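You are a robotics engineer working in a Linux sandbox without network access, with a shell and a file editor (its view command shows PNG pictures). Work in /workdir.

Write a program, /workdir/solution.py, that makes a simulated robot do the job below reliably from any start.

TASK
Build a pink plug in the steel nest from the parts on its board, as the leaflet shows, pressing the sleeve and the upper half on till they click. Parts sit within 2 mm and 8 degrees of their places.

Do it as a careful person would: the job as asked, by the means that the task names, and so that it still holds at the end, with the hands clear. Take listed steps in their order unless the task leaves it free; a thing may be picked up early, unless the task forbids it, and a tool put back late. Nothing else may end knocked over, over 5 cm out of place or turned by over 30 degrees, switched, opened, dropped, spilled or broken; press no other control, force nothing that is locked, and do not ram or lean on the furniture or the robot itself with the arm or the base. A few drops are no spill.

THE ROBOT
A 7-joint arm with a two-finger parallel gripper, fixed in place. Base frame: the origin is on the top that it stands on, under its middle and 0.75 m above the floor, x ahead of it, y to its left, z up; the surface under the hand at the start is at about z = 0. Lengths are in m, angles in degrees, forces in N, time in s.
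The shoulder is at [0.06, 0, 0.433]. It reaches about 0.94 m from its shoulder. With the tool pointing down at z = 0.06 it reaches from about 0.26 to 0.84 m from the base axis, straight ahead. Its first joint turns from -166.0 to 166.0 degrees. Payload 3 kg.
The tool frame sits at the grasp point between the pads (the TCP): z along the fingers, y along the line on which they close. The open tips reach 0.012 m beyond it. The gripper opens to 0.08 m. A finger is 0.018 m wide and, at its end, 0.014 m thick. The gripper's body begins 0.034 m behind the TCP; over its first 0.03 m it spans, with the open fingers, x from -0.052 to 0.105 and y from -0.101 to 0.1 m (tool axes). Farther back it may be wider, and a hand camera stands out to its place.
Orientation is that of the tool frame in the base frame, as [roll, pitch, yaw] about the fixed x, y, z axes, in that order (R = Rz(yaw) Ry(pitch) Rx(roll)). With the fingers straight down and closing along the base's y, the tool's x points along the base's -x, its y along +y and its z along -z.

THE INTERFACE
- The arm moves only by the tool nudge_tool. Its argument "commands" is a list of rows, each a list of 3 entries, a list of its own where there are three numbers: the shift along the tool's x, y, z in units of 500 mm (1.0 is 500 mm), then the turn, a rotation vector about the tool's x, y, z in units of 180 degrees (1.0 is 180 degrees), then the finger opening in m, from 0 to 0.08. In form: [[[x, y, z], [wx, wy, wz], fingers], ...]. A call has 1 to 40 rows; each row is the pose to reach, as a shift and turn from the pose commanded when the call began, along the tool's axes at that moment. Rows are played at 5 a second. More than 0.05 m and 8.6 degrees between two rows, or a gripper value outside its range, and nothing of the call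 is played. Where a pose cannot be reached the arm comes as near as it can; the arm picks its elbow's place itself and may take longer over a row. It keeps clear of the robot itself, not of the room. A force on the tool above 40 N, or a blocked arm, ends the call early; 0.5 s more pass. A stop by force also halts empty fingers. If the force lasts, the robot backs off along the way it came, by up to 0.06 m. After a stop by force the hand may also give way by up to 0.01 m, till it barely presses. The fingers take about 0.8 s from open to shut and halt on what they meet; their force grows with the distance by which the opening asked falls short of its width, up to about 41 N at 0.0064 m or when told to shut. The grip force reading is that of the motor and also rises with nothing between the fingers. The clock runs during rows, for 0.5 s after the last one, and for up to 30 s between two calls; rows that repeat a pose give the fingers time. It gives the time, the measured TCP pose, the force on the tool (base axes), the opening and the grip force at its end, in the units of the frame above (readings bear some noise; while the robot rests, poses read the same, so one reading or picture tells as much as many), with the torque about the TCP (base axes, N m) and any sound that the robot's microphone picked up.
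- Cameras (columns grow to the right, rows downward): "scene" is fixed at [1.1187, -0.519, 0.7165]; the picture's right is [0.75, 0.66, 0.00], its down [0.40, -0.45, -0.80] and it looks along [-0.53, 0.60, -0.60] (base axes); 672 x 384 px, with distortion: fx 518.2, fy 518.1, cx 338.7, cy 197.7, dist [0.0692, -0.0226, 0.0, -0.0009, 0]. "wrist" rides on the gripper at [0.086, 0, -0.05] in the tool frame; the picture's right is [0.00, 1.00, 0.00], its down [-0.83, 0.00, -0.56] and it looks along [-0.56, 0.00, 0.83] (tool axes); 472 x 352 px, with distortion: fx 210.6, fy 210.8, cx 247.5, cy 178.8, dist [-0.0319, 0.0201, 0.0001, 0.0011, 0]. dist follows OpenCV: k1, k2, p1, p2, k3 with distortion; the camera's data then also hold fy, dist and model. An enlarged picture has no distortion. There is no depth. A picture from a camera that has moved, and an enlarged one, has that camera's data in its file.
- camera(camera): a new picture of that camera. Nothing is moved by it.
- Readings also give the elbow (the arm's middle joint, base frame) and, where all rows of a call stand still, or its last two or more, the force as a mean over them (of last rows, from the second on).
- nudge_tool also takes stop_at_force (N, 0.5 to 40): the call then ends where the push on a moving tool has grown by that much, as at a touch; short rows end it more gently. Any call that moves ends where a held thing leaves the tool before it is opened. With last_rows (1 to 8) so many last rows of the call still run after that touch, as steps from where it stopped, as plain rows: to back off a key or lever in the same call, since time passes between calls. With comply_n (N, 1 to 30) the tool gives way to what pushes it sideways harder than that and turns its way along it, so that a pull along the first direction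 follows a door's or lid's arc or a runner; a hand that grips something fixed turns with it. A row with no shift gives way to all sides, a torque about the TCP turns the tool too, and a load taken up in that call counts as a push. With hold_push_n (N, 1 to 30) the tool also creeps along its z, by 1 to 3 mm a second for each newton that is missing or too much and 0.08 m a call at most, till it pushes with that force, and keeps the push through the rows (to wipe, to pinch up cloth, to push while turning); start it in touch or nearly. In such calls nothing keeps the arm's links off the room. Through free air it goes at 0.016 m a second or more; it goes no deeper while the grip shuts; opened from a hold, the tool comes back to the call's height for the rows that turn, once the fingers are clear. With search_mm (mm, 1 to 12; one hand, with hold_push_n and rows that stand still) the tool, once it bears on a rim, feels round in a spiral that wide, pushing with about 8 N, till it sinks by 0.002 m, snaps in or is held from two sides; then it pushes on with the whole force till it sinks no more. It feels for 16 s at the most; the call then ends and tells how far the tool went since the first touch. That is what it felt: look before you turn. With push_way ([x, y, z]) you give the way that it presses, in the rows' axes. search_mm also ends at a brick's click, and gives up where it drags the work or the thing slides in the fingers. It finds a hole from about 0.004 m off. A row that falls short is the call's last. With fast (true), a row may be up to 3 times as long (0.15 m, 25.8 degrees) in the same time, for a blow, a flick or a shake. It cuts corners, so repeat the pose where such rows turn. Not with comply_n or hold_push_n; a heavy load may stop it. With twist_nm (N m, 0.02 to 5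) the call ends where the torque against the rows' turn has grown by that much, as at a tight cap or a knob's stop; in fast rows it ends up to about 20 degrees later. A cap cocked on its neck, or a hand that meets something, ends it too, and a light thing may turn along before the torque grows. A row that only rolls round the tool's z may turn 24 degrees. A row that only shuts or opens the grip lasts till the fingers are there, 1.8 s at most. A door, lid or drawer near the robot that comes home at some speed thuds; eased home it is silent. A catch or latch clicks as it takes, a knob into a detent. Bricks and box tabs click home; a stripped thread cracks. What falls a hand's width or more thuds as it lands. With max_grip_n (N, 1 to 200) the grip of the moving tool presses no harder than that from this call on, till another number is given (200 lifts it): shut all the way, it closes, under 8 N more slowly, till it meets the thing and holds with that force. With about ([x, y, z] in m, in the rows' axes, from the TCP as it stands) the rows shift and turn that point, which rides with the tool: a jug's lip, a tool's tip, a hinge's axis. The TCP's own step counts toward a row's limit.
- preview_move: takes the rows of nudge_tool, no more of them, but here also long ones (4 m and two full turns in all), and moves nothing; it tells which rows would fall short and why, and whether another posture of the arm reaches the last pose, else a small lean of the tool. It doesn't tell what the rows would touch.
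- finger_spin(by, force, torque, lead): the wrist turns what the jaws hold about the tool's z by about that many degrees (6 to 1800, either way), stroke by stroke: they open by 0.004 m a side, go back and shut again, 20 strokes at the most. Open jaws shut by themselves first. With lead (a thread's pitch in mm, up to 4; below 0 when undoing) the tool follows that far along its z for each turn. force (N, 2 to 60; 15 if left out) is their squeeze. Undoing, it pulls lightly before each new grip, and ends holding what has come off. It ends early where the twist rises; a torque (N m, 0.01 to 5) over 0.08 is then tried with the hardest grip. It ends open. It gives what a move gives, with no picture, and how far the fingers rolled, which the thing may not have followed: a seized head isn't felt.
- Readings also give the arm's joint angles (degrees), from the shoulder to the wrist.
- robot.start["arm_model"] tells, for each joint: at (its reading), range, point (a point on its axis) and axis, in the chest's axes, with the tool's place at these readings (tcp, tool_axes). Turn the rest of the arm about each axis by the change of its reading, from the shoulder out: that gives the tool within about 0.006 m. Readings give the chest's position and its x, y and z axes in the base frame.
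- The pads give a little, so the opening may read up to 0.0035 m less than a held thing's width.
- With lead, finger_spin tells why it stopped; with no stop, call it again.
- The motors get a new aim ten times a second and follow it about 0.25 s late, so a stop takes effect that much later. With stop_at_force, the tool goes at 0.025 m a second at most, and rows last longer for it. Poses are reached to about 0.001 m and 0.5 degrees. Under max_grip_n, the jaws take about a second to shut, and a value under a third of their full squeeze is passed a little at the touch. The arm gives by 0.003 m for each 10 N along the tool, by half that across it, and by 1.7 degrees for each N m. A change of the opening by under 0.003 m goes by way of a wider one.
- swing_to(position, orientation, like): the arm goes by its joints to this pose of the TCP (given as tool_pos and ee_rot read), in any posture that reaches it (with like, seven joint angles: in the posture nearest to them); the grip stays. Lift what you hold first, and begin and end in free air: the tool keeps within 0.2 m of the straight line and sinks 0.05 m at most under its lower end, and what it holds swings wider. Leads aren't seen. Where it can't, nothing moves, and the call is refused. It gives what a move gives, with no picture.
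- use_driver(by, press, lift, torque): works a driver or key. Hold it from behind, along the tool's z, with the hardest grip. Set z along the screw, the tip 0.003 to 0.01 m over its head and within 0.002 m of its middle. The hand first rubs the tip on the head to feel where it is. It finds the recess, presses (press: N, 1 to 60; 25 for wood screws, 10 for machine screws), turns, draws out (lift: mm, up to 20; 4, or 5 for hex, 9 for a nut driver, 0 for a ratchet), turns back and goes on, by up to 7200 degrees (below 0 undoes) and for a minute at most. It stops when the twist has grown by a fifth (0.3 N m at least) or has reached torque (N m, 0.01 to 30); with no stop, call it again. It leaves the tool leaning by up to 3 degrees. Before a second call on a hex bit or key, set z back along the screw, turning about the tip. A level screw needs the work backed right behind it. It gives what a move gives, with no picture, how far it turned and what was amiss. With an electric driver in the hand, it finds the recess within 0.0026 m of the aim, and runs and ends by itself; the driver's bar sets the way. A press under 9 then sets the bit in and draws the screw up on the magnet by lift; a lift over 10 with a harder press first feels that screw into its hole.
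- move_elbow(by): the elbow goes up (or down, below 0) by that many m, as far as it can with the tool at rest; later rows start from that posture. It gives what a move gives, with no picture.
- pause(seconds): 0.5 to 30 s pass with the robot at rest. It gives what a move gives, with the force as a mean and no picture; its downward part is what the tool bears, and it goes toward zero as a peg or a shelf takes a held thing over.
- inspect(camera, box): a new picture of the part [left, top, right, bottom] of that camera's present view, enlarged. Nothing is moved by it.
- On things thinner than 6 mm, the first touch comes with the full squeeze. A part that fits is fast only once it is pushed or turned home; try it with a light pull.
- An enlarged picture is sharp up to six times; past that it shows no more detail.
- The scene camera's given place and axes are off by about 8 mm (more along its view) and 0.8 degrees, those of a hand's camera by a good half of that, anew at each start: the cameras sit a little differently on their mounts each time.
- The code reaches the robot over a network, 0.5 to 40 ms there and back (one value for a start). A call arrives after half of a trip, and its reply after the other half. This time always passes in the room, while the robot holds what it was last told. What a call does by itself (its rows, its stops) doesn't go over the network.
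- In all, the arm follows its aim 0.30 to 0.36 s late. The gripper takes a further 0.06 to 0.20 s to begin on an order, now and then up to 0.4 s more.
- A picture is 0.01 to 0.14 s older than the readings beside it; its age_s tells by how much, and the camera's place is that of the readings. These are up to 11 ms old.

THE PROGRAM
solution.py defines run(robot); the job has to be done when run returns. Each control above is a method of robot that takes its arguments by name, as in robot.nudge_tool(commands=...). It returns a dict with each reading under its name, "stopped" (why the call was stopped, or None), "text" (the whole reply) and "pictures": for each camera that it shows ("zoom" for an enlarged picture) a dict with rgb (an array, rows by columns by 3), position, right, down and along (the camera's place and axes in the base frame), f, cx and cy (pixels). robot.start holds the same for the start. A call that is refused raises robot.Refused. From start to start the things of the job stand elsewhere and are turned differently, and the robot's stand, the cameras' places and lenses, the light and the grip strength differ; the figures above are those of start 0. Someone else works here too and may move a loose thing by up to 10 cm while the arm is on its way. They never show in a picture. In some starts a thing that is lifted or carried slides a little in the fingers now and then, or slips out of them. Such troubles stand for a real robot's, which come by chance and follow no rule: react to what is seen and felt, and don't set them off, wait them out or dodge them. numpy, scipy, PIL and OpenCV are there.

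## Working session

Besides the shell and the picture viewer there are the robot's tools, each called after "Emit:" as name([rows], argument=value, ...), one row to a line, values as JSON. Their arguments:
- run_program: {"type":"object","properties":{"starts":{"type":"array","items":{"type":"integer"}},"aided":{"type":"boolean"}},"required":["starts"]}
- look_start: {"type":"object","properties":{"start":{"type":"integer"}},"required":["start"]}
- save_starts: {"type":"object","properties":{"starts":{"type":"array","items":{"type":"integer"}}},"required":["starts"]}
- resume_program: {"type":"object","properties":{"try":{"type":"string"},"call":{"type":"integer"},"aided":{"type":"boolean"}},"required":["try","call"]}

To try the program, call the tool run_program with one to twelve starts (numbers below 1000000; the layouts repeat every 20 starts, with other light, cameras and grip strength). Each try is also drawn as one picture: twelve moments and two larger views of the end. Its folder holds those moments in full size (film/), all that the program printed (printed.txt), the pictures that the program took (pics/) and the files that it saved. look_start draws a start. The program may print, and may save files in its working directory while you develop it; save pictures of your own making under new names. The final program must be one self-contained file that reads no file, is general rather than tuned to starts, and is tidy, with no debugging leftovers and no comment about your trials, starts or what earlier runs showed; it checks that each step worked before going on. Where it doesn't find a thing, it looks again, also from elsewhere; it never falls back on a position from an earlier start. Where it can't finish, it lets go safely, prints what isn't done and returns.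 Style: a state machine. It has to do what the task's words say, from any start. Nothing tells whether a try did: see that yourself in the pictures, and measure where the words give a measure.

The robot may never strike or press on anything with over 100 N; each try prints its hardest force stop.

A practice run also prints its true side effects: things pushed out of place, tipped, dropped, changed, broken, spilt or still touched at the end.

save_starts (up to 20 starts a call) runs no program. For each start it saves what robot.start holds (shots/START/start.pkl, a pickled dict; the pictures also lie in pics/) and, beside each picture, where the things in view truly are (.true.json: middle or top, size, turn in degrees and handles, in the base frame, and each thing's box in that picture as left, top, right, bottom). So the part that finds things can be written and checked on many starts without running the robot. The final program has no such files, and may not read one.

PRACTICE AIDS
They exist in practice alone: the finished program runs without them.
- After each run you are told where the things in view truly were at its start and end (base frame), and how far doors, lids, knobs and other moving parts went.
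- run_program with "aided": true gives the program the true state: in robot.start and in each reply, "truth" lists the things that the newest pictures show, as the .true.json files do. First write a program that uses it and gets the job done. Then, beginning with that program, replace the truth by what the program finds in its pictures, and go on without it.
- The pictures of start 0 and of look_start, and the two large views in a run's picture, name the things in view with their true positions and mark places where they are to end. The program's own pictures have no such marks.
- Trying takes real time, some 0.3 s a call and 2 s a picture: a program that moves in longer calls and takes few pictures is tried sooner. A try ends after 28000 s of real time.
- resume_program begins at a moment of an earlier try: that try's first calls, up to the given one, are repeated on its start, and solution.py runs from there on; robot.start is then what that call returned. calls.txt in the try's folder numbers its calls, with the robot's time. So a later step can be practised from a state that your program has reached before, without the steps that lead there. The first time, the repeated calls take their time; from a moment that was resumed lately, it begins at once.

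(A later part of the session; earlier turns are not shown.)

View /workdir/runs/057_start1084/film.png

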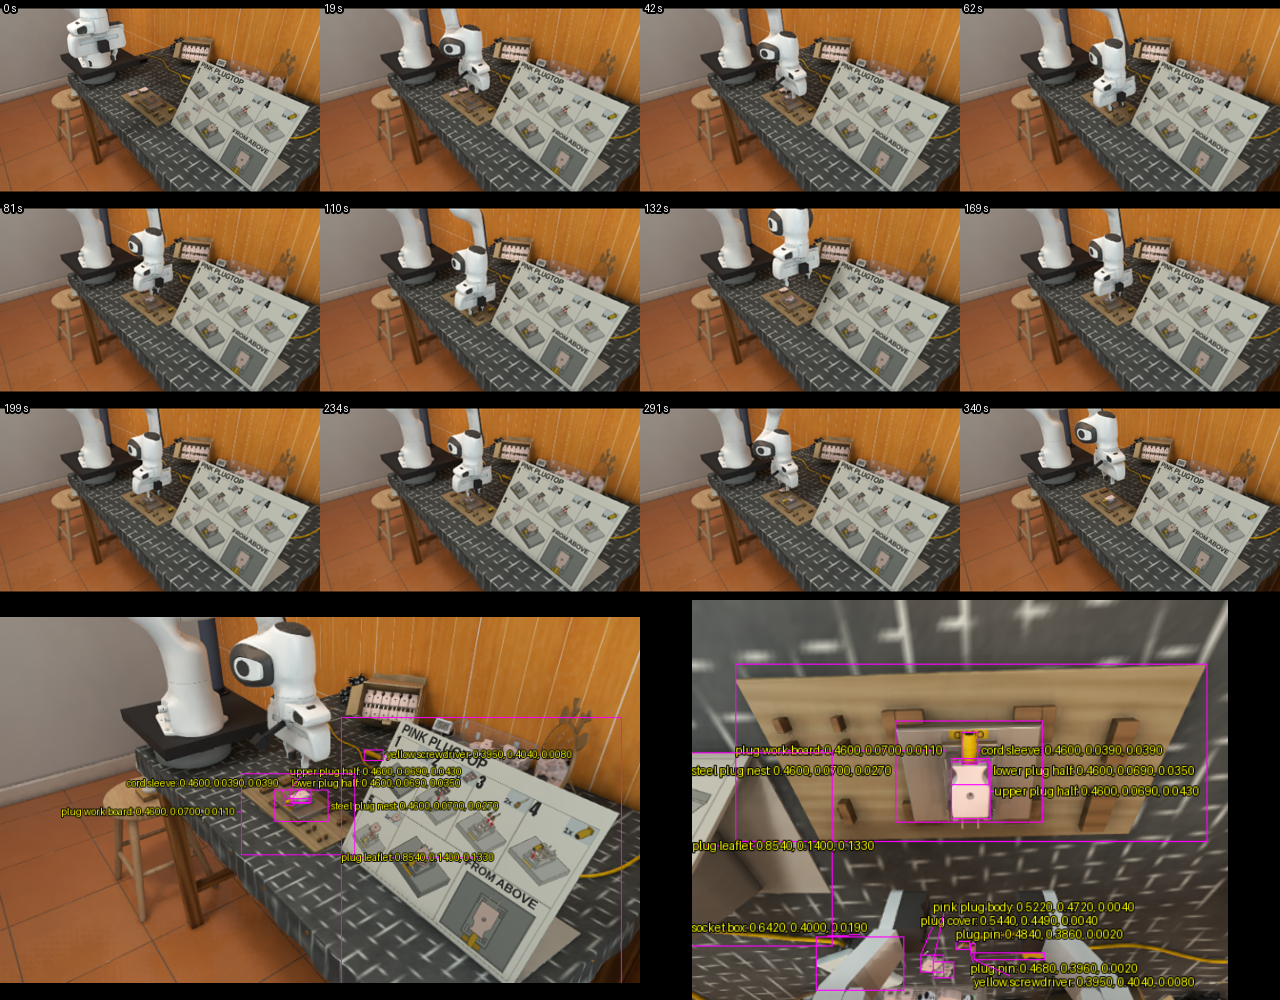

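View /workdir/final_ends.png

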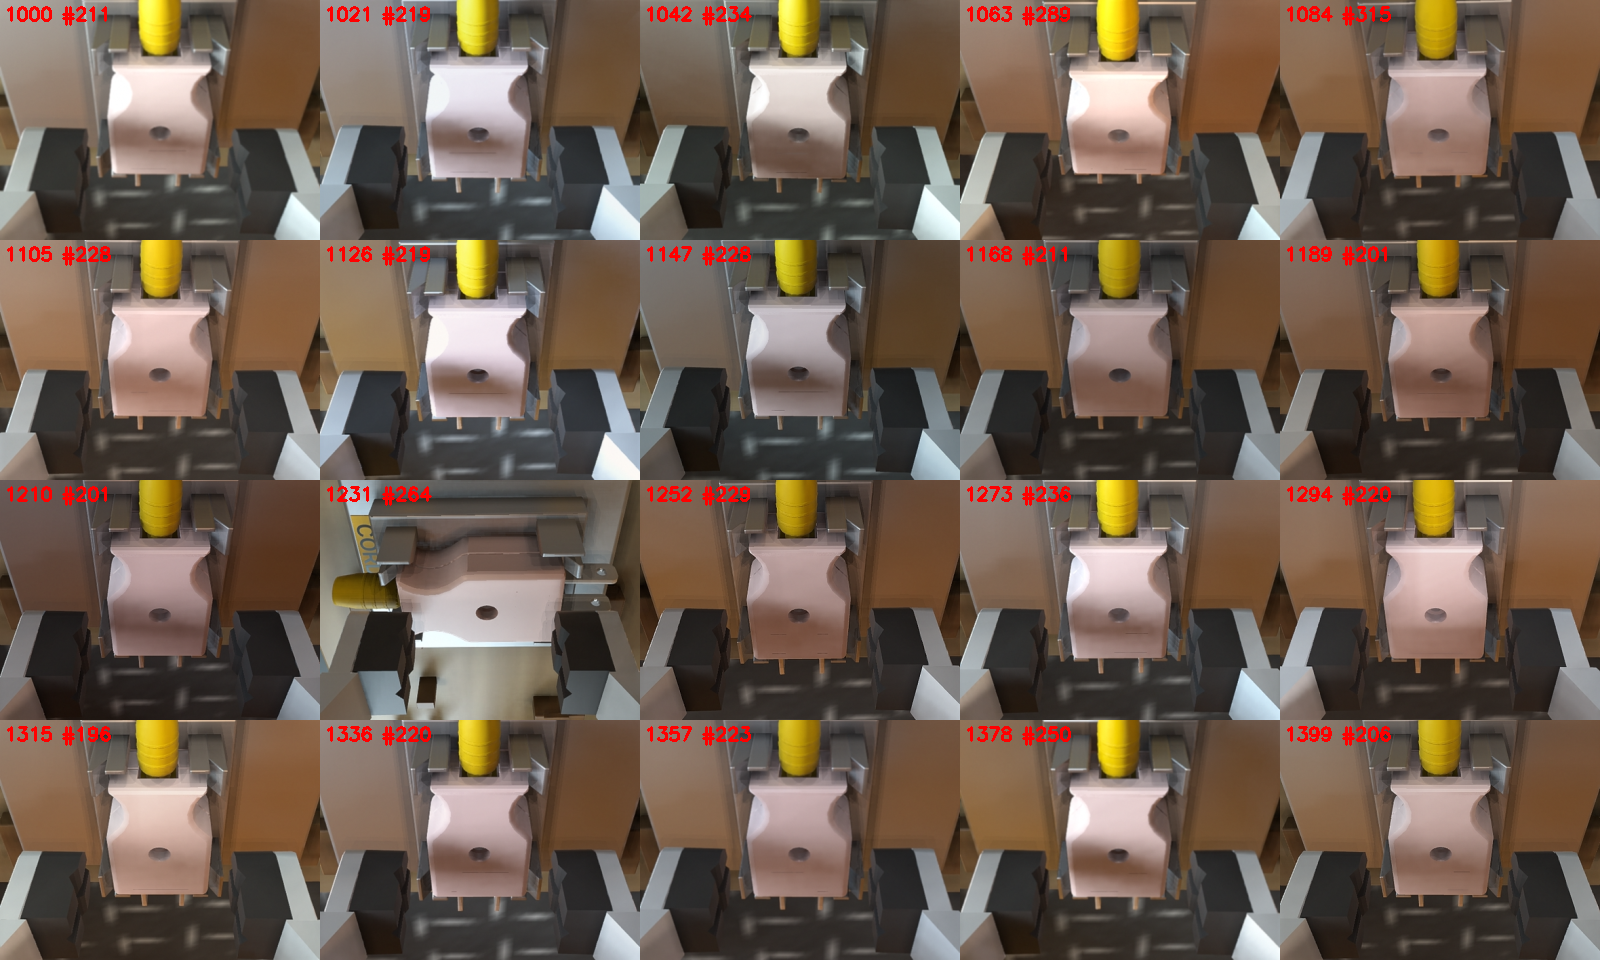

